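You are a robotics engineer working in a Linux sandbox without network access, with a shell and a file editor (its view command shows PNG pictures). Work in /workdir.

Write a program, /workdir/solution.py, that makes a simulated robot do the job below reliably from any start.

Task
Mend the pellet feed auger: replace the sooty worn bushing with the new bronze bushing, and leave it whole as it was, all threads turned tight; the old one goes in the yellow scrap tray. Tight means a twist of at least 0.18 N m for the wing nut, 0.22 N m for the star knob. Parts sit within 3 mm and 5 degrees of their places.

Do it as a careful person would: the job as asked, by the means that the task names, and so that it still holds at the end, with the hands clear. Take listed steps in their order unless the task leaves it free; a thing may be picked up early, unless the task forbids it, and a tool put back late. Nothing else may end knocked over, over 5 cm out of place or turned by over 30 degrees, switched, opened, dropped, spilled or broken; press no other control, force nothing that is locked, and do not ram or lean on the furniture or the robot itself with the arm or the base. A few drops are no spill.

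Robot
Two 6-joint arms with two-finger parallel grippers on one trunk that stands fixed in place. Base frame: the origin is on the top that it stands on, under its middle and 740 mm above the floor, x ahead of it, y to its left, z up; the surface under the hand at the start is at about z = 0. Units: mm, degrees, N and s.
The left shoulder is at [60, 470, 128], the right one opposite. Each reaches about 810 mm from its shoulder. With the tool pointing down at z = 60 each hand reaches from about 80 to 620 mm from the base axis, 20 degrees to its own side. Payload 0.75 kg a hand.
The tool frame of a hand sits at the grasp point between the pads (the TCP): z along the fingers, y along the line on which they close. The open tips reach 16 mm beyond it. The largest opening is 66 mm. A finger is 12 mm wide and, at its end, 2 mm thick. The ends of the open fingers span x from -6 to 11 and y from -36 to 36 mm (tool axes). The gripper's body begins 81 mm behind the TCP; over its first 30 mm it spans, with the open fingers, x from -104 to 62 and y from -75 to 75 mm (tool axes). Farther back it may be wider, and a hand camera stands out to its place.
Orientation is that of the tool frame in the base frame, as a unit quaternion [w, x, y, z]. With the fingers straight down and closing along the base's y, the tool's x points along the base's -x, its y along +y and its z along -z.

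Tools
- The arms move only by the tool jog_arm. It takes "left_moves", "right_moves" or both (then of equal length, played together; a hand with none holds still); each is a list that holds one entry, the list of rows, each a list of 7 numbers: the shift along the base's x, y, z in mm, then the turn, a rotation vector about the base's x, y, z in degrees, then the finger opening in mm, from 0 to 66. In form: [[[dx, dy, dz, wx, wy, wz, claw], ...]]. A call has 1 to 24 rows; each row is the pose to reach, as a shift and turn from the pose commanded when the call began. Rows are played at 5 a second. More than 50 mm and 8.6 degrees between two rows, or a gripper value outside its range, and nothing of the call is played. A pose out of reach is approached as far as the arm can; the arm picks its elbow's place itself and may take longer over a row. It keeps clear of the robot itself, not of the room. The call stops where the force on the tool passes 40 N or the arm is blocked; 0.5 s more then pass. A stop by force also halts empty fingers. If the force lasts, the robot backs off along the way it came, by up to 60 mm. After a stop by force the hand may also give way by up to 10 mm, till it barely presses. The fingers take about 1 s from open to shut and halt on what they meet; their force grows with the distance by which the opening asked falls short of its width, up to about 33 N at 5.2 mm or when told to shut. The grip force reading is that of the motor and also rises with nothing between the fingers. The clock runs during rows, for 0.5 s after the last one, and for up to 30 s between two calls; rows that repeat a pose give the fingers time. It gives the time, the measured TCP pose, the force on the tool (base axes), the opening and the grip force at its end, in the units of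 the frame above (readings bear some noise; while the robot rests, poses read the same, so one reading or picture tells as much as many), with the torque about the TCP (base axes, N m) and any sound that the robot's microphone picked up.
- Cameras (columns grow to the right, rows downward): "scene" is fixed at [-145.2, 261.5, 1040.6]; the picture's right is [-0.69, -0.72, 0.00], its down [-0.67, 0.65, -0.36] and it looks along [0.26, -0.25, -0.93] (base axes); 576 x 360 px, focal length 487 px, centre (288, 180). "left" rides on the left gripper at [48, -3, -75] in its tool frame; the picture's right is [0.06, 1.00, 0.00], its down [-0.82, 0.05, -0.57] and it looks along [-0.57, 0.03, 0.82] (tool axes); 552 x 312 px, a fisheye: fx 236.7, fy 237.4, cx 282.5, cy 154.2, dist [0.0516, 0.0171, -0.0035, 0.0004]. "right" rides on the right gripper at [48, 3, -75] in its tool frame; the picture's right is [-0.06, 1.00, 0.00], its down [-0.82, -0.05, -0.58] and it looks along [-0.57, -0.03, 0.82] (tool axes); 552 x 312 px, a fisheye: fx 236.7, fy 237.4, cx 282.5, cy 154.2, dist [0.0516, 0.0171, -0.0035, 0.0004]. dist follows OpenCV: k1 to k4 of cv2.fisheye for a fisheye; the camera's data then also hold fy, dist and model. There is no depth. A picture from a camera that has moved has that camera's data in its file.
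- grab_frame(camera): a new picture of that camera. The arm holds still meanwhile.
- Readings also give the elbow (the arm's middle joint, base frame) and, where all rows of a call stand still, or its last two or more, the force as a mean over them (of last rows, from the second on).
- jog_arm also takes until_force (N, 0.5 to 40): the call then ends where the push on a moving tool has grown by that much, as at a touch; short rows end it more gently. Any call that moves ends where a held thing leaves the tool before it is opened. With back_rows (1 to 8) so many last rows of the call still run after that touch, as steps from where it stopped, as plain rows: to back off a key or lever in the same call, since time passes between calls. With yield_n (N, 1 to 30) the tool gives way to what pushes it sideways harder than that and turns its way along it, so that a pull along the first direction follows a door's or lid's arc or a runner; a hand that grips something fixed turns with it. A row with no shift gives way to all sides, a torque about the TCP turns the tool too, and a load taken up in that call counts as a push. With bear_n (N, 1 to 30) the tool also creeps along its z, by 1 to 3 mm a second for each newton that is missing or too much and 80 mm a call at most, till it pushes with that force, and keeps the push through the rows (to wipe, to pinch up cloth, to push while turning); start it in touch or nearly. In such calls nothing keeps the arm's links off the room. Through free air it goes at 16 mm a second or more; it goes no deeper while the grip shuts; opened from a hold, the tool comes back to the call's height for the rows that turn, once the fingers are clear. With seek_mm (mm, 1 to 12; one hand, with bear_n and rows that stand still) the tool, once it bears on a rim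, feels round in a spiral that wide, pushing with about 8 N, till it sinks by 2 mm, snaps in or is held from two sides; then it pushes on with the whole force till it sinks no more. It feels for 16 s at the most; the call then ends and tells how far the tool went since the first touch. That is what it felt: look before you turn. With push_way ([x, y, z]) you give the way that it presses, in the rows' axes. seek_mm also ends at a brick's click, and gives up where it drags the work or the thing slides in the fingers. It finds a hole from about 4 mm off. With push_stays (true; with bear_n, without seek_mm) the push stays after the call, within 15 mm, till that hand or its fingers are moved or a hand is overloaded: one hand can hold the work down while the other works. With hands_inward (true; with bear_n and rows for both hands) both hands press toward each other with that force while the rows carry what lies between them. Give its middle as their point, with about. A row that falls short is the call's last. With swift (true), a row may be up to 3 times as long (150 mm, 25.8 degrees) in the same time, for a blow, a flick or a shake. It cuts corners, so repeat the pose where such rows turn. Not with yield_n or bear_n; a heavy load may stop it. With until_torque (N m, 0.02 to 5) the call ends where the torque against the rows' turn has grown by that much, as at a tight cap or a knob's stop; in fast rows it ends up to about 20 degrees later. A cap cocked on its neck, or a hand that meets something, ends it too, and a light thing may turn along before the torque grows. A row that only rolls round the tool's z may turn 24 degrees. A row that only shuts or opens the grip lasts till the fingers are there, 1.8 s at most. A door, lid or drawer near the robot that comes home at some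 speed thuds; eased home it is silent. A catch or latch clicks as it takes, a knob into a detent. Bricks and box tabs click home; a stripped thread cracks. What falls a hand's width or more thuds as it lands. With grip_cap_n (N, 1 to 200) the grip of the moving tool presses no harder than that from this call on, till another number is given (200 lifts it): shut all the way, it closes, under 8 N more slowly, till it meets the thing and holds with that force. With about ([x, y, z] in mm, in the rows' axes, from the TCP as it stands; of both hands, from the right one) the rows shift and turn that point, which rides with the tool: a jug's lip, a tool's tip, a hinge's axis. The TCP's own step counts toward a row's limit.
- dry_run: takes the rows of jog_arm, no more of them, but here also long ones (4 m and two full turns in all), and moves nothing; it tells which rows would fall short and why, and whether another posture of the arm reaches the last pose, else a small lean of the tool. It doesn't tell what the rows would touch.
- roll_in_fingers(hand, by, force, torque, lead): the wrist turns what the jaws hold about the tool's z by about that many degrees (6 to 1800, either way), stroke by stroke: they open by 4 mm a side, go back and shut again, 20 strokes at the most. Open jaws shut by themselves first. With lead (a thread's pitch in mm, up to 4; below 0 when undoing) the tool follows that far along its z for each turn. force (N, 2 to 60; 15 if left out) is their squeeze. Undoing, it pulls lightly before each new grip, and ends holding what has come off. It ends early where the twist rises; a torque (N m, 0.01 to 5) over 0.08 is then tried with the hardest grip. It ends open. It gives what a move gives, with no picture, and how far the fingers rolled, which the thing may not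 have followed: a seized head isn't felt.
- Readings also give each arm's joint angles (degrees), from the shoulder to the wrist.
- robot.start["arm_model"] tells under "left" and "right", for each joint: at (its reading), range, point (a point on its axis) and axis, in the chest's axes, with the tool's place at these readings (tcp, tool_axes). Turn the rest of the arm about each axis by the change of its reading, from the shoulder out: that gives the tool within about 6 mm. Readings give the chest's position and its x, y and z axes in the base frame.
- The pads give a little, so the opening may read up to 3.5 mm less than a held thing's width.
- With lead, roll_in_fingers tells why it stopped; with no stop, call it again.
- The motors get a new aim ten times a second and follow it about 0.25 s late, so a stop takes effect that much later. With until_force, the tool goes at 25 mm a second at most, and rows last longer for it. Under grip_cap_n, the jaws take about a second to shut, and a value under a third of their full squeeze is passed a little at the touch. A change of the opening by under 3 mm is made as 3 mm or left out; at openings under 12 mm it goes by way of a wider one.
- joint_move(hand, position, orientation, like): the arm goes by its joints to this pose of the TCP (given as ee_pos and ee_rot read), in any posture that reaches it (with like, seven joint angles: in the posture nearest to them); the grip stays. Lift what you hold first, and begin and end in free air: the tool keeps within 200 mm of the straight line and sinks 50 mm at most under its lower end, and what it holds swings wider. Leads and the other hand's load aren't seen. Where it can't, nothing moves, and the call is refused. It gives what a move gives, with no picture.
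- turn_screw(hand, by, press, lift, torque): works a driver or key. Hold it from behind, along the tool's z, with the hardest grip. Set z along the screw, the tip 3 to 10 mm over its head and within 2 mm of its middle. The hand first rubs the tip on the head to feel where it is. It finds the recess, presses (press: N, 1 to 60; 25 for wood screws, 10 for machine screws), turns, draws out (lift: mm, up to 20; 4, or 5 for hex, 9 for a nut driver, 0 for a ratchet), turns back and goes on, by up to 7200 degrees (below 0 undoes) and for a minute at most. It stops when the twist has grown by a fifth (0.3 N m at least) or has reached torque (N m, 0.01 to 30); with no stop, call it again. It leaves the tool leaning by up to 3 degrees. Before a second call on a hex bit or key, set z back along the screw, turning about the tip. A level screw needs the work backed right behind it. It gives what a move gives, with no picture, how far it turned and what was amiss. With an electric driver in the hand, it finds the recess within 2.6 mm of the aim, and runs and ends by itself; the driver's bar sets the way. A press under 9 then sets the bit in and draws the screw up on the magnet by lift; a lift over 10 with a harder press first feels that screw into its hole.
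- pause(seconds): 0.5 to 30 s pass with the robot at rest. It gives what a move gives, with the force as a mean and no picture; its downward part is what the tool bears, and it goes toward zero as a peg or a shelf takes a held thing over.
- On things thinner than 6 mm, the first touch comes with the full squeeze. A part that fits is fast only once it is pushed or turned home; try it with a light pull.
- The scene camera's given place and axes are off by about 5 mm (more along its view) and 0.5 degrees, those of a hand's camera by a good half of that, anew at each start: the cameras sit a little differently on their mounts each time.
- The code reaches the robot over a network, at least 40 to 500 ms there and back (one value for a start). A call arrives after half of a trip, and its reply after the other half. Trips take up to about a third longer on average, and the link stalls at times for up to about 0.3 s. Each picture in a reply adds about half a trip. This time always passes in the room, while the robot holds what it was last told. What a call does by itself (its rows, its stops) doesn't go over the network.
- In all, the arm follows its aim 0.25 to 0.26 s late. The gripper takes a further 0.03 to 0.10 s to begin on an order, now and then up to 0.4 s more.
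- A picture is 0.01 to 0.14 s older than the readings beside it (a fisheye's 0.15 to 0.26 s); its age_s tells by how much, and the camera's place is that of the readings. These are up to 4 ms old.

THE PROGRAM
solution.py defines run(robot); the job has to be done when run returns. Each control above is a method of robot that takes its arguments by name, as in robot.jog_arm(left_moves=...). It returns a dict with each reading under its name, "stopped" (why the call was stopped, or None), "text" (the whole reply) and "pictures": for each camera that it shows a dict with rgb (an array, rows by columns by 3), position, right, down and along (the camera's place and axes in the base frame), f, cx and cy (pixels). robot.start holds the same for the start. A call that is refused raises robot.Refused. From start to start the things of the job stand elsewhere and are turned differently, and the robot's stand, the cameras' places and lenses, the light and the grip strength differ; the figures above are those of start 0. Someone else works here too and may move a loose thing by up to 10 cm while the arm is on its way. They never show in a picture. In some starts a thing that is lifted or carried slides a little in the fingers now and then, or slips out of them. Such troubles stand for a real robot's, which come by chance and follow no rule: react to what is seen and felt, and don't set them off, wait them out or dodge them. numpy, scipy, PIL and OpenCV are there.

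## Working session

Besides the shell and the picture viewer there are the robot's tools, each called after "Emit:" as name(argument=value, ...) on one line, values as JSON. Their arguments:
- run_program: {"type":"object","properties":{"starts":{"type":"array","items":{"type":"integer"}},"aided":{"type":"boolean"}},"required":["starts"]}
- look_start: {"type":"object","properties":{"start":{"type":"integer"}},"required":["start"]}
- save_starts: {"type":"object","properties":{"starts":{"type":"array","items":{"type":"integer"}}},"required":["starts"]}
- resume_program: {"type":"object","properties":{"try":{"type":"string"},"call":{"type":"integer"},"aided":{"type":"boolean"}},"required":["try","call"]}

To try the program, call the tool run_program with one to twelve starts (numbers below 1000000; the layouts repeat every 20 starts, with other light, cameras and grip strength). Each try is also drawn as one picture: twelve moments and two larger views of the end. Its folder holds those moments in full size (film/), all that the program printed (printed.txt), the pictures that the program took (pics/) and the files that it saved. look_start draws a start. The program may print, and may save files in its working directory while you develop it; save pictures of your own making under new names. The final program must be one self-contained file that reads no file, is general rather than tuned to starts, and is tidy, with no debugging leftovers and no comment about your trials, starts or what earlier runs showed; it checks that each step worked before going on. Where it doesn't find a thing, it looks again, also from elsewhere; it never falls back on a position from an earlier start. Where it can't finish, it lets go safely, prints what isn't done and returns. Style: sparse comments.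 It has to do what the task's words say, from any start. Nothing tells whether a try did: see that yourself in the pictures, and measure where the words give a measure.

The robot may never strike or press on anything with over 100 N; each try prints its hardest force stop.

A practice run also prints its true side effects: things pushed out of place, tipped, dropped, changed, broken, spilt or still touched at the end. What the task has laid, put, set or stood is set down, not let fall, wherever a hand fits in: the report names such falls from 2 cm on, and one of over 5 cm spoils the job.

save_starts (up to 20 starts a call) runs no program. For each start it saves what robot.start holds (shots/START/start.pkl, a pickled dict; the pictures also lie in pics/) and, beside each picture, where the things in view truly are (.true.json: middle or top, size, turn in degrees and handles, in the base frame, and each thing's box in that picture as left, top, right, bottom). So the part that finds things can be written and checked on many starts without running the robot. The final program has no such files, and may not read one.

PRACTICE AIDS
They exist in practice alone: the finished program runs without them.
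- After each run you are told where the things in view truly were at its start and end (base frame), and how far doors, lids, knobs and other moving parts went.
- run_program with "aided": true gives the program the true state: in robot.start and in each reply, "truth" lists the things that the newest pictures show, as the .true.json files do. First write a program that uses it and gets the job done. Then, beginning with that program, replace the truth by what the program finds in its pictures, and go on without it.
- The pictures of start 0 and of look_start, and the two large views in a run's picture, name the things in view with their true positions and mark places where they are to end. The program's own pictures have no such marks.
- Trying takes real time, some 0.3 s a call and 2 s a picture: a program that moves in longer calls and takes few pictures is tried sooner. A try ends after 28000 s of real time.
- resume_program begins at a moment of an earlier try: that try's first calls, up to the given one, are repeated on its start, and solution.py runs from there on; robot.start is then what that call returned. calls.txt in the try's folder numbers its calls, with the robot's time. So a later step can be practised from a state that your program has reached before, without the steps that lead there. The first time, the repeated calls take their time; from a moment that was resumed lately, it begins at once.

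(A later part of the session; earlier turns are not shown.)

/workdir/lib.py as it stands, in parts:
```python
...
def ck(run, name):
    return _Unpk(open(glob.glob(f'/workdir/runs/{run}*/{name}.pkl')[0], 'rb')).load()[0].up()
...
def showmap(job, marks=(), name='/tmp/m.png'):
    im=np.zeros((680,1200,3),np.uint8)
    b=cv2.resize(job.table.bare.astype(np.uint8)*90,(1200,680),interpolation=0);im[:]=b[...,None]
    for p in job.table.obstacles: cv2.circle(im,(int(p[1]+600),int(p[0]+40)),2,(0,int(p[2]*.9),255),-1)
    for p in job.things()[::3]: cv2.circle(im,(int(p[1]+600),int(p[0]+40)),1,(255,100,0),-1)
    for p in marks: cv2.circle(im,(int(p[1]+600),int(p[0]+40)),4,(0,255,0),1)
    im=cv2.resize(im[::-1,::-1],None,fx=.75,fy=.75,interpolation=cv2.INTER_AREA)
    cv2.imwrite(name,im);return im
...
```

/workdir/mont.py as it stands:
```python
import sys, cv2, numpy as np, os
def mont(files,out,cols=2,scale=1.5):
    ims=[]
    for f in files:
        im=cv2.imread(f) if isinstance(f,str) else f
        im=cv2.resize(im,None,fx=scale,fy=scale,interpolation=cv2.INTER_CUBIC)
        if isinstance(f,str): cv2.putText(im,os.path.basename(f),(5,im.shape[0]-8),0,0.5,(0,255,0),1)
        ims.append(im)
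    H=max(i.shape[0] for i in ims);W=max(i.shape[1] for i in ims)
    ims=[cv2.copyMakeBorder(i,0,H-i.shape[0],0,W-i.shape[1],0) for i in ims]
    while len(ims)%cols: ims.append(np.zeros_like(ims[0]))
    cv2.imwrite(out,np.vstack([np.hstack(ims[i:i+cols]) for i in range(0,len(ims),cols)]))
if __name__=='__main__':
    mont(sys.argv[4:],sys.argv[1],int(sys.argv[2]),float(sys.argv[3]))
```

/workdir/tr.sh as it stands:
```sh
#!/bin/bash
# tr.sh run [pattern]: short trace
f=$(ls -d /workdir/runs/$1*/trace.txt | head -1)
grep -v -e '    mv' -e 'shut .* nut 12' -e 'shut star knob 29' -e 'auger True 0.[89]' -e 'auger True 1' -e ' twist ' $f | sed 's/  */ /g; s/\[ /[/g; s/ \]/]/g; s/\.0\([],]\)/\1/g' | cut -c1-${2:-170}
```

```bash
cd /workdir && awk '$1>=540 && $1<=618' runs/048_start130/trace.txt | sed 's/  */ /g; s/\[ /[/g; s/ \]/]/g' | cut -c1-170
```

```text
540 808s mv [296.7 -41.2 150.8] y90 t6 err [0.3 1.4 -0.7 0.2 -0.2 -0.1] op 12.80 F [-7.9 17. -4.5] tw 0.00
541 809s mv [291.8 -42.2 149.3] y90 t5 err [-0.9 1. -1.3 -0. 0. -0.] op 12.80 F [-7.9 16.4 -5.9] tw -0.03
542 810s mv [291.5 -42.1 149.5] y90 t5 err [-1.2 1.1 -1.1 -0.1 0.1 -0.] op 12.80 F [-8.3 19.2 -5.1] tw 0.02
543 810s mv [292.3 -42. 149.] y90 t5 err [-0.4 1.2 -1.7 0.1 -0.1 -0.] op 12.80 F [-8.7 18.5 -5.8] tw 0.02
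544 812s mv [293.8 -42.6 141.8] y90 t6 err [1. 0.2 0.7 -0.4 -0.1 0.3] op 12.80 F [3.3 -5.5 4.6] tw -0.02
544 812s gate passed [0.2 0.7] 0.70 next [0. 1.5]
545 813s mv [293.9 -42.7 140.3] y90 t6 err [0.9 0.2 2.9 -0.5 -0.3 0.2] op 12.80 F [5.5 -9. 16.1] tw -0.01
546 815s mv [294. -41.4 139.9] y-89 t5 err [0.7 0.2 3.1 -0.3 -0. 0.7] op 12.80 F [5.4 -13.2 5.1] tw 0.06
547 818s mv [292.4 -42.2 141.6] y90 t5 err [-0.7 -0.1 0.5 -0.3 -0.1 -0.1] op 44.90 F [9.9 -21.7 3.4] tw 0.00
548 819s shut second wing nut 12.80
549 822s mv [293.7 -42.5 143.2] y-89 t6 err [0.6 -0.3 5.6 -0.6 -0.2 0.7] op 12.80 F [9. -15.5 10.6] tw 0.06
550 824s mv [293. -42.3 141.2] y90 t5 err [-0.1 -0.2 0.6 -0.2 -0. -0.2] op 44.90 F [6. -13. -0.3] tw 0.04
551 825s shut second wing nut 12.80
552 828s mv [293.9 -42.2 141.5] y-89 t6 err [0.8 -0.1 4.4 -0.4 -0.2 0.6] op 12.60 F [-2.9 7.7 -0.2] tw 0.07
553 830s mv [292.5 -41.3 139.5] y90 t5 err [-0.6 0.8 -0.6 -0.1 0.1 -0.1] op 45.60 F [8.7 -16. 1.4] tw -0.02
554 832s shut second wing nut 12.60
555 835s mv [294.1 -43. 140.4] y-89 t6 err [1. -0.8 0.8 -0.4 -0.1 0.5] op 12.10 F [5.1 -11.1 2.2] tw 0.05
556 837s mv [292.4 -42.5 139.4] y90 t5 err [-0.7 -0.4 -0.2 0.1 -0.1 -0.1] op 45.10 F [10. -21.1 3.3] tw 0.04
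557 839s shut second wing nut 12.10
558 842s mv [293.8 -41.6 139.2] y-89 t5 err [0.7 0.5 0.1 0.1 0.1 1.1] op 12.10 F [-8.1 18. -4.3] tw 0.03
559 844s mv [292.4 -42. 140.] y90 t5 err [-0.7 0.1 0.9 -0.1 0.1 -0.1] op 45.10 F [5.1 -12.1 0.] tw 0.01
560 845s shut second wing nut 12.10
561 848s mv [294. -43.5 140.6] y-89 t6 err [0.9 -1.4 2. -0.5 -0.1 1.] op 12.10 F [-4.9 9.4 -2.7] tw 0.06
562 850s mv [292.7 -42.2 138.] y90 t5 err [-0.4 0. -0.6 0.1 -0.2 -0.1] op 45.10 F [4.5 -11.2 -0.5] tw -0.02
563 852s shut second wing nut 12.80
564 855s mv [294.1 -43.3 138.7] y-89 t5 err [1. -1.2 0.6 -0.3 -0. 0.7] op 12.10 F [-1.2 -0.3 0.5] tw 0.06
565 857s mv [294. -42.3 138.6] y90 t5 err [0.9 -0.2 0.5 -0. -0.2 -0.1] op 45.10 F [11.7 -21.9 3.3] tw 0.01
566 859s shut second wing nut 12.10
567 861s mv [294.1 -43. 139.1] y-89 t6 err [1. -0.9 1.5 -0.4 -0.1 0.7] op 12.10 F [-2.6 4.6 0.2] tw 0.06
568 864s mv [315.1 -26.9 139.1] y90 t4 err [22. 15.3 1.5 1.4 -0.7 0.2] op 45.20 F [12.7 -9.9 7.5] tw -0.38
569 865s mv [315.2 -26.8 139.1] y91 t4 err [22. 15.4 1.5 1.3 -0.6 0.5] op 45.20 F [1. 13.6 16.] tw -0.49
570 866s mv [287.8 -47.1 132.9] y90 t5 err [-5.4 -4.9 -4.7 -0.1 0.4 0.2] op 45.10 F [-4.1 8.7 -1.1] tw -0.00
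571 867s mv [293.6 -40.4 137.5] y90 t5 err [0.5 1.7 -0.1 0.5 0.1 0.1] op 45.10 F [9.7 -21.3 2.3] tw -0.03
572 868s mv [292.5 -41.9 136.7] y90 t5 err [-0.6 0.2 -0.9 -0. 0.3 -0.2] op 45.10 F [6.9 -15.4 0.8] tw 0.04
573 870s shut second wing nut 12.10
574 872s mv [294. -42.5 137.5] y-89 t5 err [0.9 -0.4 0.4 -0.2 0.1 1.] op 12.10 F [1.2 -1.5 0.4] tw 0.07
575 875s mv [291.4 -43.3 136.8] y90 t5 err [-1.7 -1.1 -0.3 -0.3 -0.1 0.2] op 45.10 F [10.1 -22.1 3.5] tw -0.01
576 876s mv [291.2 -42.6 135.7] y90 t5 err [-1.9 -0.4 -1.4 0.2 0.1 0.3] op 45.10 F [-5.5 12.2 -1.5] tw 0.04
577 877s mv [291.8 -43.4 138.] y90 t5 err [-1.3 -1.2 0.8 -0. 0. -0.2] op 45.10 F [-5.7 11.7 -5.7] tw 0.00
578 877s mv [292.5 -42.9 137.1] y90 t5 err [-0.6 -0.7 -0. -0.1 -0.1 -0.1] op 45.10 F [9.9 -22.3 3.2] tw -0.01
579 879s shut second wing nut 12.10
580 881s mv [294. -41.6 137.1] y-89 t5 err [0.9 0.5 0.5 -0. 0.2 0.7] op 12.10 F [-4.8 10.2 -0.1] tw 0.04
581 884s mv [292.1 -43.9 139.5] y90 t6 err [-1. -1.7 2.9 -0.3 -0.2 -0.1] op 45.10 F [5.7 -11.3 0.2] tw -0.00
582 885s mv [293.6 -42.8 138.7] y90 t5 err [0.5 -0.7 2.1 -0.3 -0.1 0.2] op 45.10 F [7.8 -18.5 4.7] tw 0.01
583 885s mv [293.8 -42.1 137.] y90 t5 err [0.7 0. 0.3 -0.2 -0. -0.4] op 45.10 F [8.5 -18.9 2.8] tw 0.00
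584 887s shut second wing nut 12.10
585 889s mv [293.9 -42.3 137.] y-89 t5 err [0.8 -0.2 0.8 -0.3 0.1 0.7] op 12.10 F [7.8 -15.9 8.] tw 0.05
586 892s mv [322.4 -25.8 137.5] y92 t5 err [29.2 16.4 1.4 0.7 -0.9 1.9] op 44.50 F [15.2 -12. 6.3] tw -0.22
587 893s mv [322.4 -25.6 137.5] y92 t5 err [29.2 16.6 1.4 0.7 -0.9 2.4] op 44.50 F [2.9 12.1 6.6] tw -0.29
588 895s mv [322.5 -25.7 137.5] y92 t5 err [29.3 16.5 1.4 0.5 -0.9 2.2] op 44.50 F [-3.1 24.6 1.7] tw -0.33
589 896s mv [322.6 -25.7 137.3] y92 t5 err [29.4 16.5 1.2 0.4 -0.6 2.3] op 44.50 F [2.5 17.2 8.4] tw -0.40
590 898s mv [322.7 -25.8 137.1] y92 t5 err [29.5 16.4 1. 0.6 -0.3 2.3] op 44.50 F [-0.8 24.7 3.5] tw -0.38
590 898s MISHAP 10 the fingers are held up
591 899s mv [317.5 -30.1 148.6] y93 t5 err [-5.2 -4.3 -8.6 -0.3 0.6 0.4] op 44.90 F [-7.5 16.1 -5.8] tw -0.04
592 900s mv [316.2 -34.2 163.2] y93 t5 err [-1.3 -4.2 -5.3 -0. 0.2 0.6] op 45.10 F [-9.6 18.7 -4.9] tw 0.00
594 903s mv [306.7 -23. 202.4] y94 t6 err [0. -1.9 1.5 -0.7 0. 0.8] op 32.10 F [9.3 -16.7 4.] tw -0.03
595 906s mv [284.2 -46.4 209.5] y-82 t18 err [-7. -4.1 -2.3 -0.1 0.4 -0.7] op 32.10 F [8.1 -23.6 6.7] tw -0.02
596 907s mv [292.6 -42.8 168.8] y-81 t18 err [1.5 -0.5 -3.1 -0.2 0.3 0.8] op 32.10 F [7.8 -21.7 3.1] tw -0.02
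598 908s pic 57 auger True 0.86 187 corr [-0.1 -0.2 0.2 -0. 0. 0.] at [293.5 -42.1 169.2] y-81 t18
598 908s pic 57 part nut [294.3 -43. 117.4] y-66 t0 T0 moved [-0.4 0.3 0.6 -0. -0. 1.4] n 12 share 0.79 [([285.0, 65.0, 126.0], -89.0, 0), ([285.0, -45.0, 127.0], -66.0, 
599 910s mv [286. -45.2 166.1] y-65 t18 err [-5.1 -2.9 -2.2 -0.2 0.1 -0.2] op 32.10 F [7. -19.6 3.2] tw -0.04
600 911s mv [291.1 -42.6 139.6] y-64 t18 err [-0. -0.3 1.3 -0.3 -0. 0.1] op 32.10 F [4.5 -14.3 1.7] tw 0.00
601 912s mv [291.7 -43.1 138.3] y-65 t18 err [0.6 -0.8 -0. -0.1 -0. 0.] op 32.00 F [-5.4 15.3 1.6] tw -0.02
602 913s mv [291.7 -43.2 138.4] y-65 t18 err [0.6 -0.9 0.1 0. -0.2 -0.1] op 32.00 F [6.2 -17.8 1.1] tw -0.00
603 914s mv [290.7 -43. 137.8] y-64 t17 err [-0.4 -0.7 -0.5 -0.3 0.7 0.3] op 32.00 F [6. -19.2 1.7] tw 0.01
604 915s shut second wing nut 13.80
605 916s mv [291.6 -42.5 138.6] y-15 t18 err [0.5 -0.2 1.5 -0. 0.1 -0.] op 12.60 F [3.8 -6.7 6.3] tw 0.01
606 918s mv [284.9 -43.3 134.5] y165 t18 err [-6.2 -1. -2.6 -0. 0.3 -0.] op 44.50 F [6.3 -17.7 2.2] tw 0.04
607 919s mv [287.6 -44.9 133.] y165 t18 err [-3.5 -2.6 -4.1 0.2 0.1 -0.5] op 44.50 F [-5. 15.4 -2.5] tw 0.07
608 920s mv [291.9 -43.1 135.7] y165 t18 err [0.8 -0.8 -1.4 0.1 0.1 0.] op 44.50 F [-0.1 -3.1 -5.2] tw 0.03
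609 921s mv [292. -41.8 136.6] y166 t18 err [0.9 0.5 -0.5 -0.1 -0.1 0.1] op 44.50 F [6.8 -19.1 3.1] tw 0.00
610 922s shut second wing nut 12.60
611 924s mv [291. -42.2 139.5] y-15 t18 err [-0.1 0.1 1.9 -0.2 0.1 -0.5] op 12.10 F [-0.6 1.5 1.7] tw -0.03
612 927s mv [255.4 -54.6 127.1] y164 t16 err [-35.7 -12.3 -10.5 0.5 1.9 -1.6] op 45.10 F [-6.5 -6.7 2.9] tw 0.19
613 928s mv [294.6 -40. 141.] y166 t18 err [3.5 2.3 3.5 -0.5 -0.2 0.1] op 45.10 F [5.9 -14.7 -0.1] tw 0.08
614 929s mv [291.4 -42. 138.9] y166 t18 err [0.3 0.3 1.4 -0.3 -0.3 0.2] op 45.10 F [-2.6 9.5 0.2] tw -0.04
615 930s mv [289. -42.9 135.5] y165 t18 err [-2.1 -0.7 -2.1 -0.3 0.4 -0.2] op 45.10 F [-5.1 15.5 -2.8] tw 0.03
616 931s mv [290. -43.2 136.5] y165 t18 err [-1.1 -0.9 -1.1 -0.1 0.3 -0.3] op 45.10 F [-5.5 15.8 -4.1] tw 0.04
617 932s shut second wing nut 32.60
617 932s MISHAP 10 the fingers lost the second wing nut
618 934s mv [291.2 -42.5 135.8] y166 t18 err [-0.5 0.3 -0. 0.1 0.1 0.] op 46.60 F [-1.1 4.5 -1.9] tw -0.00
```

```bash
cd /workdir && awk '$1>=578 && $1<=662' runs/048_start121/trace.txt | sed 's/  */ /g; s/\[ /[/g; s/ \]/]/g; s/\.0\([],]\)/\1/g' | cut -c1-165
```

```text
578 967s mv [159.6 -277.3 228.3] y-152 t18 err [0.1 -0.2 -0.3 -0.1 -0.1 -0.5] op 50.50 F [4.4 6.9 1.7] tw 0.01
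579 968s mv [160.4 -278. 67.8] y-151 t18 err [0.2 -0.8 -0.3 0. -0.1 -0.4] op 50.50 F [1.1 1. 4.9] tw 0.04
581 970s pic 65 part knob [156. -280.1 -1.4] y-150 t0 T0 moved [-2.5 -3.7 -1.3 0. -0. 24.8] n 10 share 0.82 [([162, -283, 15], -32, 0)]
582 972s mv [159.7 -278.8 31.4] y-151 t18 err [0.5 -0.6 -0.3 0.1 -0.2 -0.5] op 50.50 F [1.4 1. 4.7] tw 0.04
583 973s shut star knob 29.40
584 975s mv [158.2 -278.7 65.3] y-150 t18 err [-0.8 0.1 -0.8 0.2 0.1 0.4] op 29.40 F [0.1 0.2 -6.5] tw -0.02
586 976s pic 66 held knob [6.6 0.1 30.9] y0 t18 T162 moved [-0.3 0.1 -1. 0.1 0.4 0.3] n 1 share 0.73 [([161, -283, 49], -31, 0)]
587 979s mv [157.1 -278.2 224.9] y-150 t18 err [-0.6 0.2 -1.1 0.1 0. 0.1] op 29.40 F [0.9 1.8 -5.5] tw -0.03
588 982s mv [111.3 -108.7 207.3] y136 t18 err [0.9 0.3 -0.2 -0.2 0. 0.2] op 29.40 F [-2.3 -8.7 -2.9] tw 0.06
590 983s pic 67 auger True 0.81 181 corr [0.1 -0.1 -0.1 -0. 0. -0.] at [111.3 -107.4 207.1] y136 t18
590 983s pic 67 held knob [6.6 0.1 30.1] y2 t16 T164 moved [-0. 0. -0.8 0.1 -2.4 1.3] n 1 share 0.41 [([117, -110, 187], -105, 1)]
590 983s pic 67 held knob [10. 0. 33.5] y-0 t24 T156 moved [10.4 -0.1 1.8 0.1 15.2 -0.5] n 18 share 0.82 [([117, -110, 187], -105, 1)]
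591 984s mv [113.4 -109.2 202.8] y135 t24 err [2. 1. 0.1 -0.1 -0.3 -0.] op 29.40 F [3.5 9.8 3.7] tw 0.00
592 985s mv [112. -109.7 202.3] y136 t24 err [0.5 0.5 -0.3 0.2 -0.2 0.4] op 29.40 F [3.8 9.5 1.8] tw 0.06
593 986s mv [111.8 -109.8 202.3] y135 t24 err [0.4 0.4 -0.3 -0.1 0. 0.] op 29.40 F [3.6 8. 0.8] tw -0.01
594 988s mv [111.3 -111.1 194.5] y136 t24 err [-0.1 -0.9 1.4 -0. -0. 0.3] op 29.40 F [0.3 0.9 3.8] tw 0.06
594 988s gate passed [-0.9 0.1] 0.70 next [-0.3 0.]
595 989s mv [111.5 -110.5 192.5] y136 t25 err [0. -0.1 3.4 0.2 0. 0.1] op 29.40 F [1.1 0.3 12.4] tw -0.04
596 992s mv [123.4 -120.4 188.4] y-44 t23 err [11. -8.8 0.5 -0.9 -1.1 0.5] op 29.40 F [5.4 -11.2 9.6] tw 0.14
597 994s mv [112.4 -111. 195.1] y135 t25 err [0.9 -0.6 3. 0.3 0.2 -0.4] op 29.40 F [-1.5 -3.2 -0.7] tw -0.00
597 994s MISHAP 12 the star knob is cocked on its thread
598 995s mv [112. -112. 214.3] y135 t24 err [-0.4 -1. -0.8 -0.2 -0.1 0.1] op 29.40 F [0.5 0.9 -5.4] tw -0.02
599 996s mv [110.6 -112.2 211.6] y121 t24 err [0.1 -1.4 0.8 -0.1 0.1 0.2] op 29.40 F [4.4 8.5 2.5] tw -0.03
601 998s pic 68 auger True 0.95 132 corr [-0.1 -0. -0. -0. 0. 0.] at [110.8 -111.3 211.] y120 t25
601 998s pic 68 held knob [9.4 0. 33.] y-0 t23 T157 moved [-0.6 -0. -0.5 0.2 -1.8 -0.2] n 1 share 0.71 [([116, -111, 192], -121, 8)]
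602 999s mv [111. -110.9 202.3] y120 t23 err [0.8 -0.7 0.3 0.1 0.1 0.] op 29.40 F [0.2 -1.5 3.9] tw -0.02
603 1000s mv [111.5 -110.2 201.7] y120 t23 err [1.3 0. -0.4 0.1 -0.2 -0.1] op 29.40 F [-0.5 -0.8 1.3] tw 0.01
604 1001s mv [109.9 -110. 201.5] y120 t23 err [-0.3 0.2 -0.6 0.1 -0.2 0.1] op 29.40 F [-1.1 -5.8 -3.9] tw -0.02
605 1002s mv [110.5 -111.1 196.7] y120 t23 err [0.3 -0.9 4.2 0.4 0.2 -0.3] op 29.40 F [0.4 1. 4.8] tw -0.02
605 1002s gate MISS [-0.7 -0.2] 0.70 next [0.9 0.3]
606 1003s mv [109.7 -112.8 200.4] y120 t23 err [-0.8 -1.6 -1.3 -0.3 0. -0.] op 29.40 F [-0.9 0.9 -5.3] tw -0.02
607 1004s mv [110.3 -110.7 201.5] y120 t23 err [0.4 -1.4 -0.5 -0.1 0.2 -0.3] op 29.40 F [-1.6 -7.6 -4.1] tw -0.03
608 1005s mv [110.2 -110.3 201.6] y120 t23 err [0.3 -1. -0.5 -0.1 0.1 -0.1] op 29.40 F [-1.8 -7.2 -4.4] tw -0.03
609 1006s mv [110.1 -109.6 203.] y120 t23 err [0.2 -0.3 0.9 -0.1 0.1 -0.] op 29.40 F [-1.5 -7.2 -3.9] tw -0.05
610 1008s mv [109.4 -109.6 198.2] y120 t23 err [-0.4 -0.7 5.6 0.3 0.1 -0.1] op 29.40 F [2.3 -2.7 15.5] tw -0.02
610 1008s gate MISS [0.8 0.9] 0.70 next [0.9 -0.9]
611 1009s mv [107.9 -110.2 202.4] y120 t23 err [-1.5 -0.6 -0.8 -0.1 0.1 0.1] op 29.40 F [0.6 1.1 -6.] tw 0.04
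613 1010s pic 69 held knob [9.2 0. 33.1] y-0 t22 T158 moved [-0.2 0. 0.2 0.2 -0.5 0.2] n 1 share 0.76 [([113, -110, 184], -121, 7)]
614 1011s mv [112.7 -109.9 202.6] y120 t22 err [1.6 -0.7 0.4 0. -0.1 -0.3] op 29.40 F [-3. -7.9 -4.4] tw -0.08
615 1012s mv [109.3 -109. 202.6] y121 t22 err [-1.8 0.3 0.4 0.1 -0.1 0.3] op 29.40 F [-2.5 -7. -3.7] tw 0.02
616 1013s mv [111.7 -109.4 202.8] y121 t22 err [0.6 -0.2 0.7 -0.1 0.1 -0.1] op 29.40 F [-2.7 -7.9 -4.] tw 0.04
617 1015s mv [112. -108.9 198.3] y120 t23 err [0.6 -0.2 5.6 0.4 0.4 -0.4] op 29.40 F [0.4 -4.9 12.9] tw -0.03
617 1015s gate MISS [1.4 -1.6] 0.70 next [-0.9 1.5]
618 1016s mv [111.4 -108.2 203.2] y121 t23 err [-0.7 0.7 -0.1 -0.1 -0. 0.5] op 29.40 F [-0.1 0.8 -6.1] tw -0.03
619 1017s mv [110.5 -109.9 202.5] y121 t22 err [1.8 1.1 0.3 -0. 0. 0.] op 29.40 F [3.4 8.7 1.5] tw -0.04
620 1018s mv [110.5 -110.7 202.3] y121 t22 err [1.8 0.3 0.1 -0.1 -0.1 0.] op 29.40 F [3.3 9.5 1.4] tw -0.02
621 1018s mv [108.5 -110.8 202.] y121 t22 err [-0.2 0.3 -0.2 -0.2 -0. 0.1] op 29.40 F [2.5 9.1 2.1] tw -0.02
622 1020s mv [110.4 -110.9 193.] y121 t22 err [1.9 0. 0.3 0.3 0.1 -0.1] op 29.40 F [0.5 1.3 3.4] tw -0.05
622 1020s gate passed [-0.6 -0.1] 0.70 next [0. -0.6]
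623 1021s mv [110.1 -110.7 192.3] y121 t22 err [-0.7 -0.6 3.6 0.4 0. 0.1] op 29.40 F [1. -2.7 16.] tw -0.00
624 1024s mv [117.8 -120.5 188.7] y-59 t21 err [6.4 -8.7 1.3 -0.9 -0.7 0.7] op 29.70 F [1.4 -13.8 8.] tw 0.18
625 1026s mv [111.9 -113.2 192.8] y120 t22 err [1. -3.1 1.1 -0.3 0.1 -0.7] op 29.40 F [-1.5 -7.4 0.1] tw -0.07
625 1026s MISHAP 12 the star knob is cocked on its thread
626 1027s mv [112.3 -112.9 213.9] y120 t22 err [0.4 0.3 1.2 0.4 -0.1 -0.2] op 29.40 F [0.8 0. -6.3] tw -0.03
627 1028s mv [110.2 -108.8 211.] y121 t22 err [-0. 1.1 0.7 -0. -0.2 0.1] op 29.40 F [-0.7 -6.8 -2.4] tw 0.02
629 1030s pic 70 auger True 0.86 140 corr [0.1 -0.1 -0. -0. 0. -0.] at [110.5 -107.8 211.] y121 t22
629 1030s pic 70 held knob [8.3 0.1 31.] y-1 t18 T162 moved [-0.9 0.1 -2.1 0.3 -4.5 -0.4] n 1 share 0.65 [([115, -108, 193], -122, 15)]
629 1030s pic 70 held knob [5. -0.1 33.7] y0 t12 T168 moved [3.2 -0.1 -0.6 -0. -1.2 0.1] n 18 share 0.82 [([115, -108, 193], -122, 15)]
630 1031s mv [110.1 -108.5 204.] y121 t15 err [0.9 0.1 2. 2.6 1.5 -0.2] op 29.40 F [-1.6 -8.5 -4.6] tw 0.02
631 1032s mv [110.2 -108.2 204.] y121 t15 err [1. 0.4 1.9 2.3 1.2 -0.2] op 29.40 F [-1.6 -8.4 -4.8] tw 0.02
632 1033s mv [110.2 -108.1 204.1] y121 t15 err [1. 0.5 2. 2.3 1.2 -0.2] op 29.40 F [-2. -7.7 -4.1] tw 0.00
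633 1035s mv [108.5 -109.3 197.2] y121 t15 err [-0.7 -0.7 4.7 2.3 1.6 -0.2] op 29.40 F [1.1 2.8 14.6] tw -0.08
633 1035s gate MISS [0.7 1.7] 0.70 next [0. -0.3]
634 1036s mv [107.7 -110.2 210.2] y121 t17 err [-0.8 -0.9 8. 2.5 1.1 -0.1] op 29.40 F [0.1 2.4 -2.] tw -0.00
635 1037s mv [110.4 -107.4 205.7] y121 t15 err [0.9 1.2 3.7 2.5 1.4 -0.2] op 29.40 F [-1.1 -8.1 -4.8] tw 0.01
636 1038s mv [110.4 -107.3 205.7] y121 t15 err [0.9 1.3 3.7 2.5 1.4 -0.2] op 29.40 F [-0.7 -7.8 -4.] tw -0.02
637 1039s mv [110.4 -107.4 206.2] y121 t14 err [0.9 1.2 4.2 2.1 1.3 -0.1] op 29.40 F [-1. -4.5 -0.7] tw 0.02
638 1041s mv [109.6 -107. 197.5] y120 t15 err [-1. 2. 4.9 3. 1.3 -0.5] op 29.40 F [0.1 -1.5 14.7] tw -0.07
638 1041s gate MISS [3.3 0.3] 0.70 next [0. -0.3]
639 1042s mv [109. -106.7 210.2] y120 t17 err [-0.6 0.3 7.8 2.3 0.7 0.2] op 29.40 F [0.1 1. -5.4] tw 0.00
641 1043s pic 71 held knob [4.8 -0.1 33.8] y0 t12 T168 moved [-0.2 -0. 0.1 0.1 -0.3 0.] n 1 share 0.82 [([115, -107, 193], -121, 10)]
642 1044s mv [110.2 -106.3 207.5] y121 t15 err [0.6 2.3 5.4 2.7 1.3 -0.2] op 29.40 F [-2.6 -7.6 -4.6] tw -0.03
643 1045s mv [110.4 -106.2 207.6] y121 t15 err [0.8 2.4 5.5 2.8 1.3 -0.1] op 29.40 F [-1.1 -7.7 -3.7] tw 0.02
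644 1046s mv [110.4 -106.1 207.8] y121 t15 err [0.8 2.5 5.7 2.8 1.3 -0.1] op 29.40 F [-1.7 -7.4 -3.7] tw 0.01
645 1048s mv [109.9 -111. 193.6] y121 t15 err [-1.3 0.1 1. 2.4 1.7 -0.] op 29.40 F [1.3 4.8 4.5] tw 0.05
645 1048s gate passed [-1. 0.4] 0.70 next [-0.6 0.]
646 1049s mv [109.7 -109.3 192.9] y121 t14 err [0.4 -0.1 4.3 2.3 1.2 0.1] op 29.40 F [-2.5 -10.5 -3.5] tw -0.06
647 1050s ! jog_arm ["right hand out of reach, approached as far as the arm can: row 1 (row 1: the arm would meet the robot's body; short by 1.0 mm and 7.0 degrees)"
647 1050s mv [110.1 -109.1 191.5] y108 t14 err [0.5 1. 3.7 20.2 -31.6 162.7] op 29.40 F [1.1 3.9 3.9] tw -0.06
648 1052s ! jog_arm ["right hand out of reach, approached as far as the arm can: row 1 (row 1: the arm would meet the robot's body; short by 5.0 mm and 4.0 degrees)"
648 1052s mv [110.1 -108.4 191.7] y108 t14 err [0.8 1.1 1.2 1.3 3.3 -12.8] op 45.40 F [1. 2.2 -0.9] tw -0.02
649 1052s ! jog_arm ["right hand out of reach, approached as far as the arm can: row 1 (row 1: the arm would meet the robot's body; short by 3.0 mm and 8.0 degrees)"
649 1052s mv [110.1 -108.4 191.8] y108 t14 err [0.8 1.1 1.3 1.3 3.3 -12.8] op 45.40 F [1. 2.5 -1.3] tw -0.00
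650 1053s ! jog_arm ["right hand out of reach, approached as far as the arm can: row 1 (row 1: the arm would meet the robot's body; short by 4.0 mm and 8.0 degrees)"
650 1053s mv [110.1 -108.4 191.9] y108 t14 err [0.8 1.1 1.4 1.4 3.3 -12.8] op 45.40 F [1.4 1.9 -1.2] tw -0.03
651 1054s ! jog_arm ["right hand out of reach, approached as far as the arm can: row 1 (row 1: the arm would meet the robot's body; short by 4.0 mm and 8.0 degrees)"
651 1054s mv [110.1 -108.3 192.] y108 t14 err [0.8 1.2 1.5 1.4 3.3 -12.8] op 45.40 F [0.7 1.8 -0.6] tw -0.03
652 1055s ! jog_arm ["right hand out of reach, approached as far as the arm can: row 1 (row 1: the arm would meet the robot's body; short by 4.0 mm and 8.0 degrees)"
652 1055s mv [110.1 -108.3 192.1] y108 t14 err [0.8 1.2 1.6 1.4 3.3 -12.8] op 45.40 F [1.8 2.4 -0.8] tw -0.02
653 1056s shut star knob 29.70
654 1057s ! jog_arm ["right hand out of reach, approached as far as the arm can: row 1 (row 1: the arm would meet the robot's body; short by 4.0 mm and 8.0 degrees)"
654 1057s mv [108.6 -107.4 192.3] y109 t15 err [-0.8 2.1 5.5 20.2 -32.6 163.2] op 29.70 F [0.3 1.4 0.2] tw -0.02
655 1058s ! jog_arm ["right hand out of reach, approached as far as the arm can: row 1 (row 1: the arm would meet the robot's body; short by 4.0 mm and 14.0 degrees)
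655 1058s mv [108.5 -107.5 192.4] y109 t15 err [-0.8 2. 1.9 1.6 3.3 -12.4] op 44.60 F [-1.5 -1.1 -2.8] tw -0.01
656 1059s ! jog_arm ["right hand out of reach, approached as far as the arm can: row 1 (row 1: the arm would meet the robot's body; short by 3.0 mm and 8.0 degrees)"
656 1059s mv [108.6 -107.4 192.5] y109 t15 err [-0.7 2.1 2. 1.8 3.3 -12.4] op 44.60 F [0.2 -1.5 -2.4] tw -0.01
657 1060s ! jog_arm ["right hand out of reach, approached as far as the arm can: row 1 (row 1: the arm would meet the robot's body; short by 4.0 mm and 8.0 degrees)"
657 1060s mv [108.6 -107.4 192.6] y109 t15 err [-0.7 2.1 2.1 1.8 3.3 -12.4] op 44.60 F [0.1 0.2 -2.9] tw 0.03
658 1061s ! jog_arm ["right hand out of reach, approached as far as the arm can: row 1 (row 1: the arm would meet the robot's body; short by 4.0 mm and 8.0 degrees)"
658 1061s mv [108.7 -107.4 192.8] y109 t15 err [-0.6 2.1 2.3 1.8 3.3 -12.4] op 44.60 F [-1. -0.3 -2.3] tw -0.01
659 1062s ! jog_arm ["right hand out of reach, approached as far as the arm can: row 1 (row 1: the arm would meet the robot's body; short by 3.0 mm and 8.0 degrees)"
659 1062s mv [108.7 -107.4 192.8] y109 t15 err [-0.6 2.1 2.3 1.8 3.3 -12.4] op 44.60 F [0.3 -1.7 -3.] tw 0.02
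660 1063s shut star knob 29.70
661 1064s ! jog_arm ["right hand out of reach, approached as far as the arm can: row 1 (row 1: the arm would meet the robot's body; short by 5.0 mm and 8.0 degrees)"
661 1064s mv [108.9 -108. 192.9] y109 t15 err [-0.4 1.5 6.1 20.1 -32.3 163.1] op 29.70 F [0.6 -0.8 0.4] tw -0.07
662 1065s ! jog_arm ["right hand out of reach, approached as far as the arm can: row 1 (row 1: the arm would meet the robot's body; short by 5.0 mm and 14.0 degrees)
662 1065s mv [108.8 -108.3 192.9] y109 t15 err [-0.5 1.3 2.4 1.5 3.3 -12.3] op 44.60 F [-0.4 -0.2 -2.3] tw -0.01
```

```bash
cd /workdir && awk '$1>=778' runs/048_start121/trace.txt | sed 's/  */ /g; s/\[ /[/g; s/ \]/]/g; s/\.0\([],]\)/\1/g' | cut -c1-175 | head -48; ./tr.sh 048_start121 | awk '$1>=340 && $1<=400'
```

```text
778 1181s ! jog_arm ["right hand out of reach, approached as far as the arm can: row 1 (row 1: the arm would meet the robot's body; short by 5.0 mm and 8.0 degrees)"]
778 1181s mv [109.3 -107.9 194.] y109 t15 err [0. 1.6 3.5 1.9 3.4 -12.4] op 44.60 F [0.1 -0.8 -0.2] tw -0.04
779 1182s shut star knob 29.70
780 1183s ! jog_arm ["right hand out of reach, approached as far as the arm can: row 1 (row 1: the arm would meet the robot's body; short by 7.0 mm and 8.0 degrees)"]
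780 1183s mv [109.3 -107.9 194.] y109 t15 err [0. 1.6 7.2 20.4 -32.9 163.] op 29.70 F [0. 2. 2.] tw 0.02
780 1183s MISHAP 12 the star knob does not run down its thread
781 1184s mv [109.3 -107.9 194.] y109 t15 err [0. 0. 0. 0. 0. 0.] op 43.50 F [-0.1 2.9 1.9] tw -0.00
782 1186s mv [111.9 -109.2 239.7] y108 t15 err [2.6 -1.5 5.5 0.3 -1.1 -0.5] op 49.70 F [0.6 1.7 -5.4] tw 0.01
783 1188s mv [112.7 -108.8 265.9] y-15 t17 err [1.7 0.8 -0.3 -1. 0.3 -0.4] op 49.70 F [-3. -7.7 -4.9] tw 0.03
784 1190s mv [107.5 -110.6 226.9] y-14 t18 err [-3.3 -1.1 0.8 -0.3 0.1 0.5] op 49.70 F [3.1 10.7 2.9] tw 0.02
786 1191s pic 72 auger True 0.89 304 corr [0.2 0.2 0.2 0. 0. 0.] at [107.7 -110.2 226.6] y-14 t18
786 1191s pic 72 part knob [108.8 -106.5 154.8] y108 t0 T0 moved [0.9 0.4 -3.1 -0. 0.1 1.1] n 5 share 1.00 [([115, -110, 172], -133, 0)]
788 1193s mv [110.4 -109.1 213.7] y-13 t18 err [-0.4 0.4 -5.3 -0.6 0.3 -0.] op 49.70 F [0. 0.8 4.7] tw 0.04
789 1195s mv [110.5 -108.2 185.7] y-13 t18 err [-0.2 1.3 -3.2 -0.7 0.3 0.2] op 49.70 F [-0.5 0.7 4.] tw 0.00
790 1196s mv [111.6 -110.6 188.4] y-13 t18 err [0.9 -1.2 -0.5 -0.1 -0.2 -0.1] op 49.70 F [2.1 8.2 1.2] tw 0.02
791 1196s mv [108.9 -106. 191.8] y-13 t18 err [-1.8 3.5 2.9 0.3 0.2 0.2] op 49.70 F [-2.1 -7.6 -3.4] tw 0.02
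792 1197s mv [112.3 -110.9 188.8] y-13 t17 err [1.7 -1.4 -0.1 -0.1 -0.7 0.2] op 49.70 F [2.7 10.3 1.9] tw -0.03
793 1198s mv [111.8 -108. 191.2] y-14 t18 err [1.2 1.5 2.3 0.2 -0.2 -0.6] op 49.70 F [-3.4 -7.8 -3.3] tw 0.04
794 1200s shut star knob 30.80
795 1202s mv [110.6 -110.4 191.9] y136 t18 err [-0. -0.9 3.4 -0.1 -0.2 -0.1] op 29.70 F [0.9 0. 5.1] tw -0.02
796 1204s mv [111. -109.5 187.7] y-45 t18 err [0.3 -0. -0.7 -0.3 0.1 -0.3] op 44.80 F [0.6 1.2 4.1] tw 0.03
797 1206s shut star knob 29.40
798 1208s mv [116.1 -115. 188.6] y135 t17 err [5.4 -5.5 -0.5 -1. -0.7 -0.7] op 29.40 F [2.9 -6.5 1.] tw -0.02
799 1211s mv [106.6 -109.7 187.9] y-44 t18 err [-4.1 -0.2 -1.2 -0.1 0.1 0.2] op 45.40 F [0.9 0.9 4.2] tw -0.02
800 1212s mv [110.6 -111.5 188.4] y-44 t18 err [-0. -2. -0.7 -0.6 0.1 0.] op 45.40 F [-2.3 -6.5 -3.8] tw -0.05
801 1212s mv [111.1 -108.4 190.9] y-44 t18 err [0.4 1. 1.8 0.4 -0.1 0.5] op 45.40 F [-1.1 -5.8 -2.4] tw 0.00
802 1213s mv [109.9 -109.8 188.3] y-44 t18 err [-0.7 -0.3 -0.8 -0.2 -0.2 0.5] op 45.40 F [2. 4.5 3.] tw -0.00
803 1215s shut star knob 0.00
803 1215s MISHAP 12 the fingers lost the star knob
804 1216s mv [109.4 -110.3 187.5] y-44 t17 err [-0.1 -0.2 -0. -0. -0.1 0.1] op 14.00 F [1.4 2.6 -1.2] tw -0.04
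805 1217s mv [109.5 -112.2 207.6] y-44 t17 err [0.1 -1.9 0.1 -0.3 -0.1 -0.1] op 14.00 F [-0.2 0.8 -5.7] tw -0.02
806 1218s mv [110. -113.5 228.3] y-45 t17 err [0.5 -1.3 0.7 -0.5 -0. -0.4] op 14.00 F [1.2 1.1 -5.3] tw 0.00
807 1220s mv [110.5 -108.2 223.1] y-45 t18 err [-0.2 1.4 -1. 0.2 -0.1 -0.2] op 50.00 F [-0.3 0.4 3.5] tw -0.00
809 1221s pic 73 auger True 0.89 284 corr [0.1 0.2 0.1 0. 0. 0.] at [110.3 -108.1 222.7] y-45 t18
809 1221s pic 73 part knob [108.1 -107. 157.4] y110 t0 T0 moved [0.1 -0.2 1.4 0. 0. -25.7] n 5 share 0.28 [([-278, -506, 15], -98, 90)]
811 1223s pic 74 auger True 0.91 282 corr [0.1 0.1 0. 0. 0. 0.] at [110.4 -108.2 222.3] y-45 t18
811 1223s pic 74 part knob [107.9 -107.1 157.3] y111 t0 T0 moved [-0. -0.2 1.3 0. -0. -24.8] n 5 share 0.27 [([-278, -506, 15], -98, 90)]
811 1223s MISHAP 12 the star knob is not to be seen
811 1223s FAILED 12 fit the star knob Trouble('gave up')
Traceback (most recent call last):
 File "solution.py", line 2024, in run
 if job.attempt(traced, arguments, CFG.get('tries', 8)): raise Trouble('gave up')
 ^^^^^^^^^^^^^^^^^^^^^^^^
<run_path>.Trouble: gave up
341 566s pic 40 part bushing [108.3 -107.5 81.5] y-14 t0 T0 moved [0.1 -0.7 -0.5 0. -0. 0.] n 1 share 1.00 [([115, -111, 94], -10, 0)]
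341 566s STEP 8 fit the retainer plate
346 577s pic 41 part plate [319.6 -360. 1.3] y-90 t0 T0 moved [-0.2 0.1 0.3 -0. -0. -0.] n 2 share 0.96 [([322, -366, 5], -90, 0)]
352 584s shut retainer plate 40.00
355 588s pic 42 held plate [-2.7 0.7 19.4] y178 t24 T156 moved [0.8 0.1 0. 0.6 0.7 0.4] n 1 share 0.93 [([322, -367, 40], -91, 1)]
355 588s MISHAP 8 no way to bring the retainer plate to its seat
358 590s pic 43 held plate [-2.7 0.7 19.4] y178 t24 T156 moved [0.1 -0. 0. 0.2 -0.1 0.1] n 1 share 0.93 [([321, -345, 38], -92, 1)]
364 597s pic 44 part plate [323.6 -341. 1.4] y-90 t0 T0 moved [-0.3 -0.2 1.4 -0. -0. -0.3] n 2 share 0.97 [([326, -347, 5], -91, 0)]
367 602s pic 45 part plate [323.5 -341.1 1.2] y-90 t0 T0 moved [-0.1 0.4 -0.2 -0. -0. -0.1] n 2 share 0.95 [([326, -347, 5], -91, 0)]
373 609s shut retainer plate 39.70
376 612s pic 46 held plate [-3.3 0.6 18.8] y179 t24 T156 moved [0.1 0.1 -0.6 -0.3 0.8 1.] n 1 share 0.91 [([319, -347, 39], -93, 1)]
376 612s MISHAP 8 no way to bring the retainer plate to its seat
379 614s pic 47 held plate [-3.3 0.6 18.8] y179 t24 T156 moved [-0. 0. -0. -0.1 0. -0.] n 1 share 0.91 [([326, -344, 38], -90, 1)]
385 621s pic 48 part plate [321.3 -340.3 1.3] y-89 t0 T0 moved [-0. -0.2 1.3 -0. -0. 0.1] n 2 share 0.97 [([324, -346, 5], -90, 0)]
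388 626s pic 49 part plate [321.3 -340.6 2.] y-89 t0 T0 moved [-0. -0.3 0.7 -0. 0. -0.1] n 2 share 0.95 [([324, -346, 5], -90, 0)]
393 633s shut retainer plate 39.70
396 636s pic 50 held plate [-2.7 0.8 19.8] y178 t24 T156 moved [-0.1 0.1 0.3 0.5 0.8 0.4] n 1 share 0.95 [([324, -344, 39], -90, 1)]
```

View /workdir/runs/048_start121/film.png

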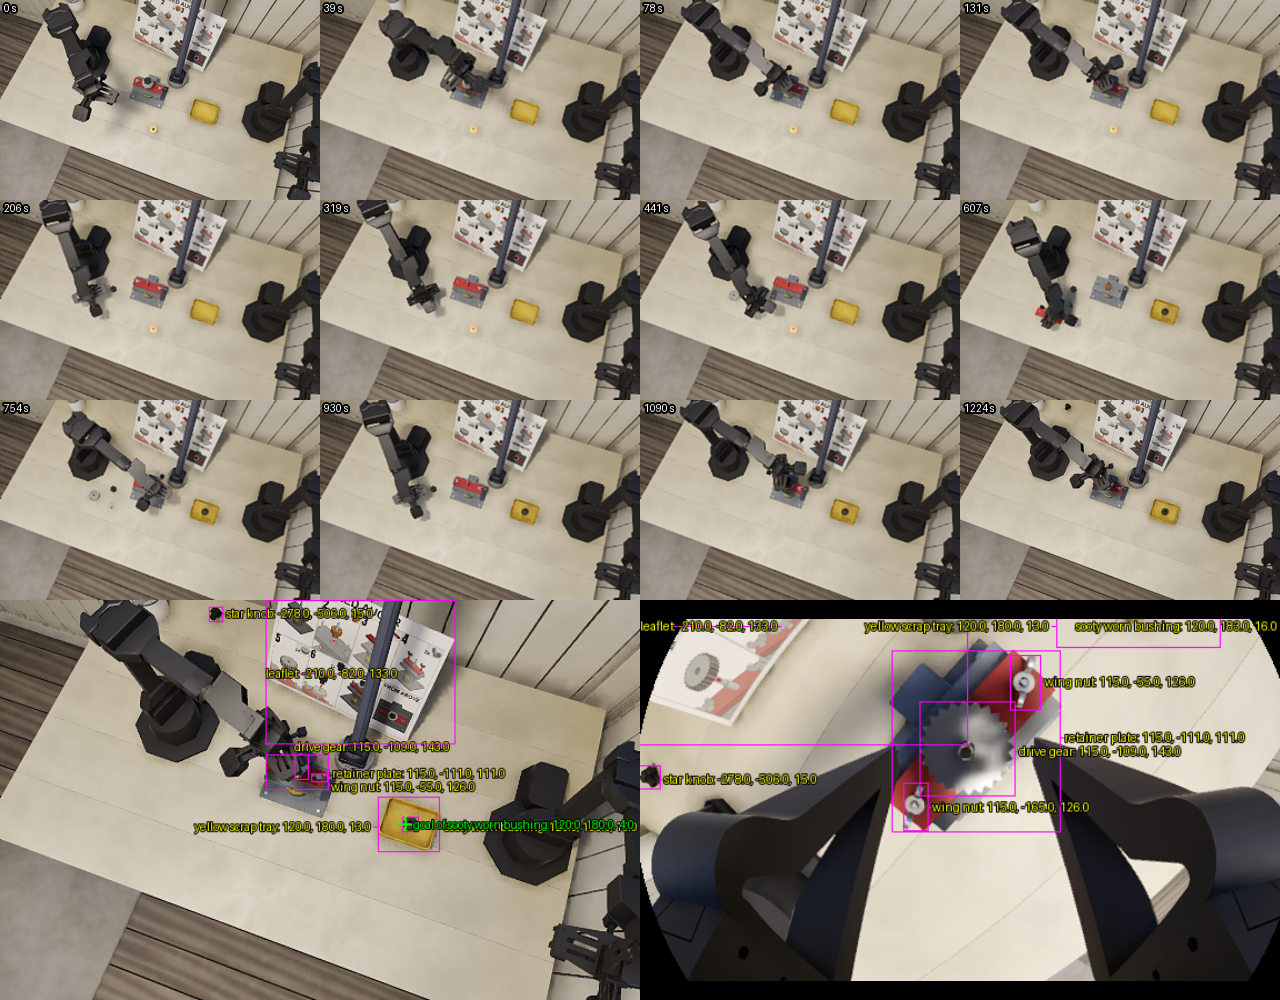

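```bash
cd /workdir && ./tr.sh 048_start112 190 | awk '($1>=180 && $1<=205) || ($1>=318 && $1<=345) || ($1>=410 && $1<=425)'; cat > /tmp/a.py <<'E'
from lib import *
j=ck('048_start134','mis_434'); p=j.nuts[0]
a=showmap(j,[(411,306)])
j=ck('048_start112','mis_424')
b=showmap(j,[(225,19)])
cv2.imwrite('/tmp/m.png',np.vstack([a,b]))
E
cp /tmp/a.py a.py; python3 a.py
```

```text
188 324s ! jog_arm ['stopped in row 5 (left hand): the held thing left the tool; ']
188 324s MISHAP 3 the second wing nut slipped out of the fingers
193 328s pic 21 part nut [134.9 9.8 122.2] y179 t0 T0 moved [-0.3 -0.1 -0.1 -0. -0. 72.2] n 12 share 0.15 [([135, 115, 126], -90, 0), ([225, 19, 7], -108, 90)]
198 337s blobs second wing nut [22] [96. -92.] [136. -92.] [236. 28.] [172. -316.] [164. -408.]
320 555s pic 39 held plate [-2.7 -0.5 21.2] y1 t13 T167 moved [0.1 0.2 0.3 0.4 0.2 0.3] n 1 share 0.97 [([139, 60, 179], -89, 0)]
323 566s ! jog_arm ['stopped in row 11 (left hand): the held thing left the tool; ']
323 566s MISHAP 5 the retainer plate slipped out of the fingers
329 576s blobs retainer plate [40] [324. 536.] [376. 536.] [272. 532.] [372. 484.]
332 580s pic 41 part plate [325.2 534.2 0.1] y3 t0 T0 moved [0.1 -0.2 0.1 0. -0. -162.4] n 4 share 0.96 [([337, 530, 5], 2, 0)]
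337 589s pic 42 part plate [325.5 534.6 0.2] y3 t0 T0 moved [-0.4 -0.8 0.2 0. -0. -164.9] n 4 share 0.79 [([337, 530, 5], 2, 0)]
337 589s STEP 6 put the worn bushing in the tray
343 603s pic 43 part bushing [127.7 63.6 83.1] y91 t0 T0 moved [0.3 0.4 1.1 -0. 0. -0.] n 1 share 0.76 [([141, 191, 12], 27, 0), ([135, 60, 94], -90, 0)]
412 710s gate passed [0.9 0.2] 3.00 next [0. 0.]
413 712s gate passed [0.2 0.1] 2.40 next [0. 0.]
416 715s gate passed [-0.7 -0.4] 0.80 next [-0.3 -0.3]
418 718s gate passed [-0.7 -0.3] 0.90 next [-0.3 -0.3]
419 720s gate passed [-0.6 0.3] 1.00 next [-0.3 0.]
424 725s pic 55 part plate [126.9 63.2 106.2] y-89 t0 T0 moved [-0.3 0. 0.2 -0.1 -0. -0.2] n 1 share 0.98 [([135, 60, 111], -90, 0)]
424 725s STEP 9 fit the first wing nut
424 725s MISHAP 9 no hand can bring the first wing nut to its place
```

View /tmp/m.png

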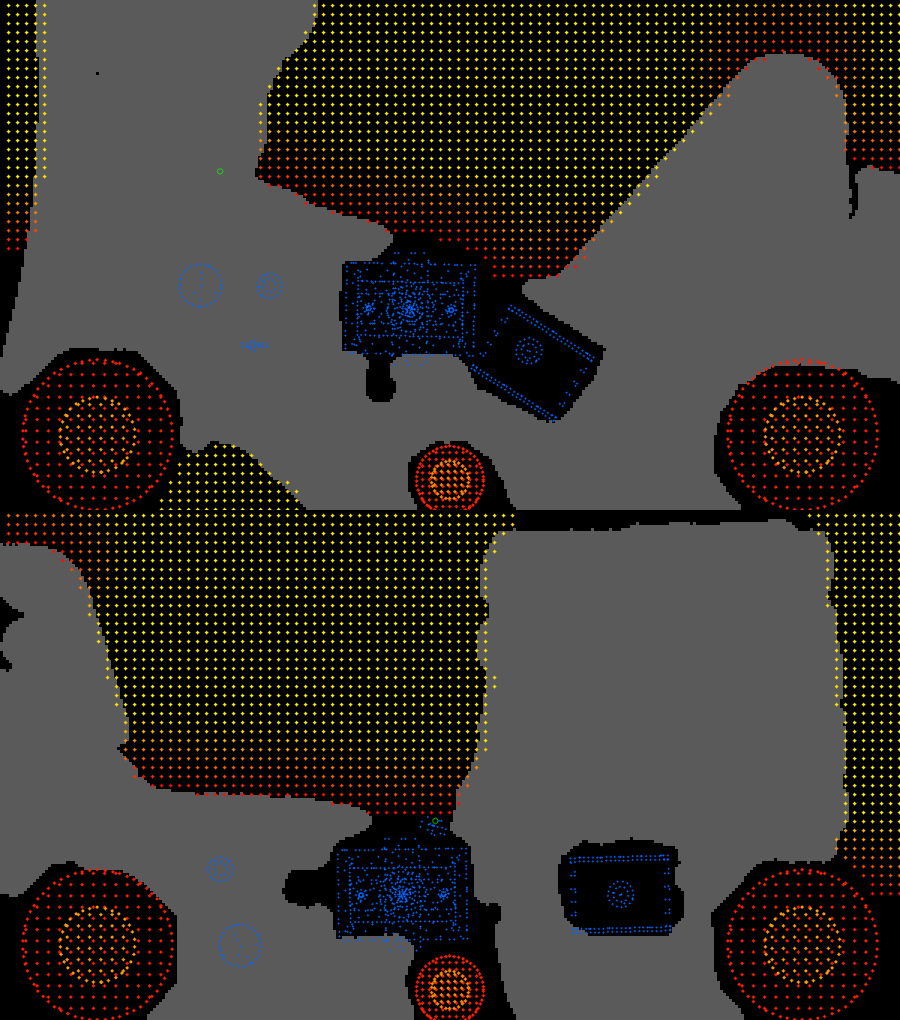

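```bash
cd /workdir && for r in runs/*/trace.txt; do grep -H -B1 "held thing left" $r | sed 's/runs.//; s/.trace.txt//; s/  */ /g; s/\[ /[/g' | cut -c1-130; done | grep -v "^04[0-5]" | head -40; cat slides.py | head -30
```

```text
020_start0-74 150s mv [141.8 45.6 194.2] y-97 t12 err [-0.9 -15.2 3.2 -22.2 -3.9 -94.6] op 24.80 F [1.3 -4.9 2.8] tw -0.09
020_start0:75 152s ! jog_arm ['stopped in row 6 (left hand): the held thing left the tool; ']
025_start50-156 244s shut second wing nut 11.80
025_start50:157 246s ! jog_arm ['stopped in row 4 (left hand): the held thing left the tool; ']
026_start56-308 603s mv [163.3 316.4 227.4] y-60 t23 err [1.6 -0.2 0.3 0.1 -0.1 0.1] op 30.60 F [3.8 -6.2 0.7] tw -0.03
026_start56:309 605s ! jog_arm ['stopped in row 6 (left hand): the held thing left the tool; ']
030_start61-208 357s shut first wing nut 11.90
030_start61:209 359s ! jog_arm ['stopped in row 7 (right hand): the held thing left the tool; ']
033_start66-137 223s shut drive gear 53.20
033_start66:138 225s ! jog_arm ['head pan, tilt: [-10.3, 61.3]', 'stopped in row 5 (left hand): the held thing left the tool; ']
048_start112-187 321s mv [139.4 9.1 148.4] y2 t18 err [0.3 -0.5 -0.8 -0.1 -0.1 0.2] op 12.00 F [0.6 -0.8 -5.7] tw -0.02
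048_start112:188 324s ! jog_arm ['stopped in row 5 (left hand): the held thing left the tool; ']
--
048_start112-322 563s mv [339.1 548.5 337.4] y-180 t13 err [-0.2 0.3 1.1 -0.1 0.1 -0.1] op 39.80 F [8.4 2.4 4.5] tw 0.02
048_start112:323 566s ! jog_arm ['stopped in row 11 (left hand): the held thing left the tool; ']
048_start130-684 1030s mv [290.4 -40.5 145.8] y-44 t12 err [-0.9 -0.5 2.1 -0.3 -0.3 -0.2] op 12.10 F [-1.8 3.6 4. ] tw -0.07
048_start130:685 1032s ! jog_arm ['stopped in row 7 (left hand): the held thing left the tool; ']
048_start134-123 224s mv [255.1 304.9 175. ] y-45 t0 err [-0.8 -0.6 0.8 0.3 0.1 -0.2] op 51.30 F [6.9 -6.2 2.3] tw -0.03
048_start134:124 226s ! jog_arm ['heard: thud', 'stopped in row 5 (left hand): the held thing left the tool; ']
import re,sys,glob
import numpy as np
for f in sorted(sum((glob.glob(f'/workdir/runs/{a}*/trace.txt') for a in sys.argv[1:]),[])):
    out=[];last=None
    for l in open(f):
        if ' shut ' in l: last=None
        m=re.match(r'(\d+) (\d+)s +pic (\d+) held (.*?) \[(.*?)\] y(\S+) t(\S+).*share (\S+)',l)
        if 'slipped' in l and 'MISHAP' in l: out.append('SLIP(%s s)'%(int(l.split()[1][:-1])-(last[0] if last else 0)))
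        if m and float(m[8])>.6:
            p=np.array(m[5].split(),float);cur=(int(m[2]),m[3],p,float(m[7]))
            if last and last[1]!=cur[1]:
                d=p-last[2];out.append('%s %.1f,%.1f%s'%(m[4].split()[-1][:2],d[0],d[2],'*' if np.linalg.norm(d)>1 else ''))
            last=cur
    print(f.split('/')[-2],' | '.join(out))
```

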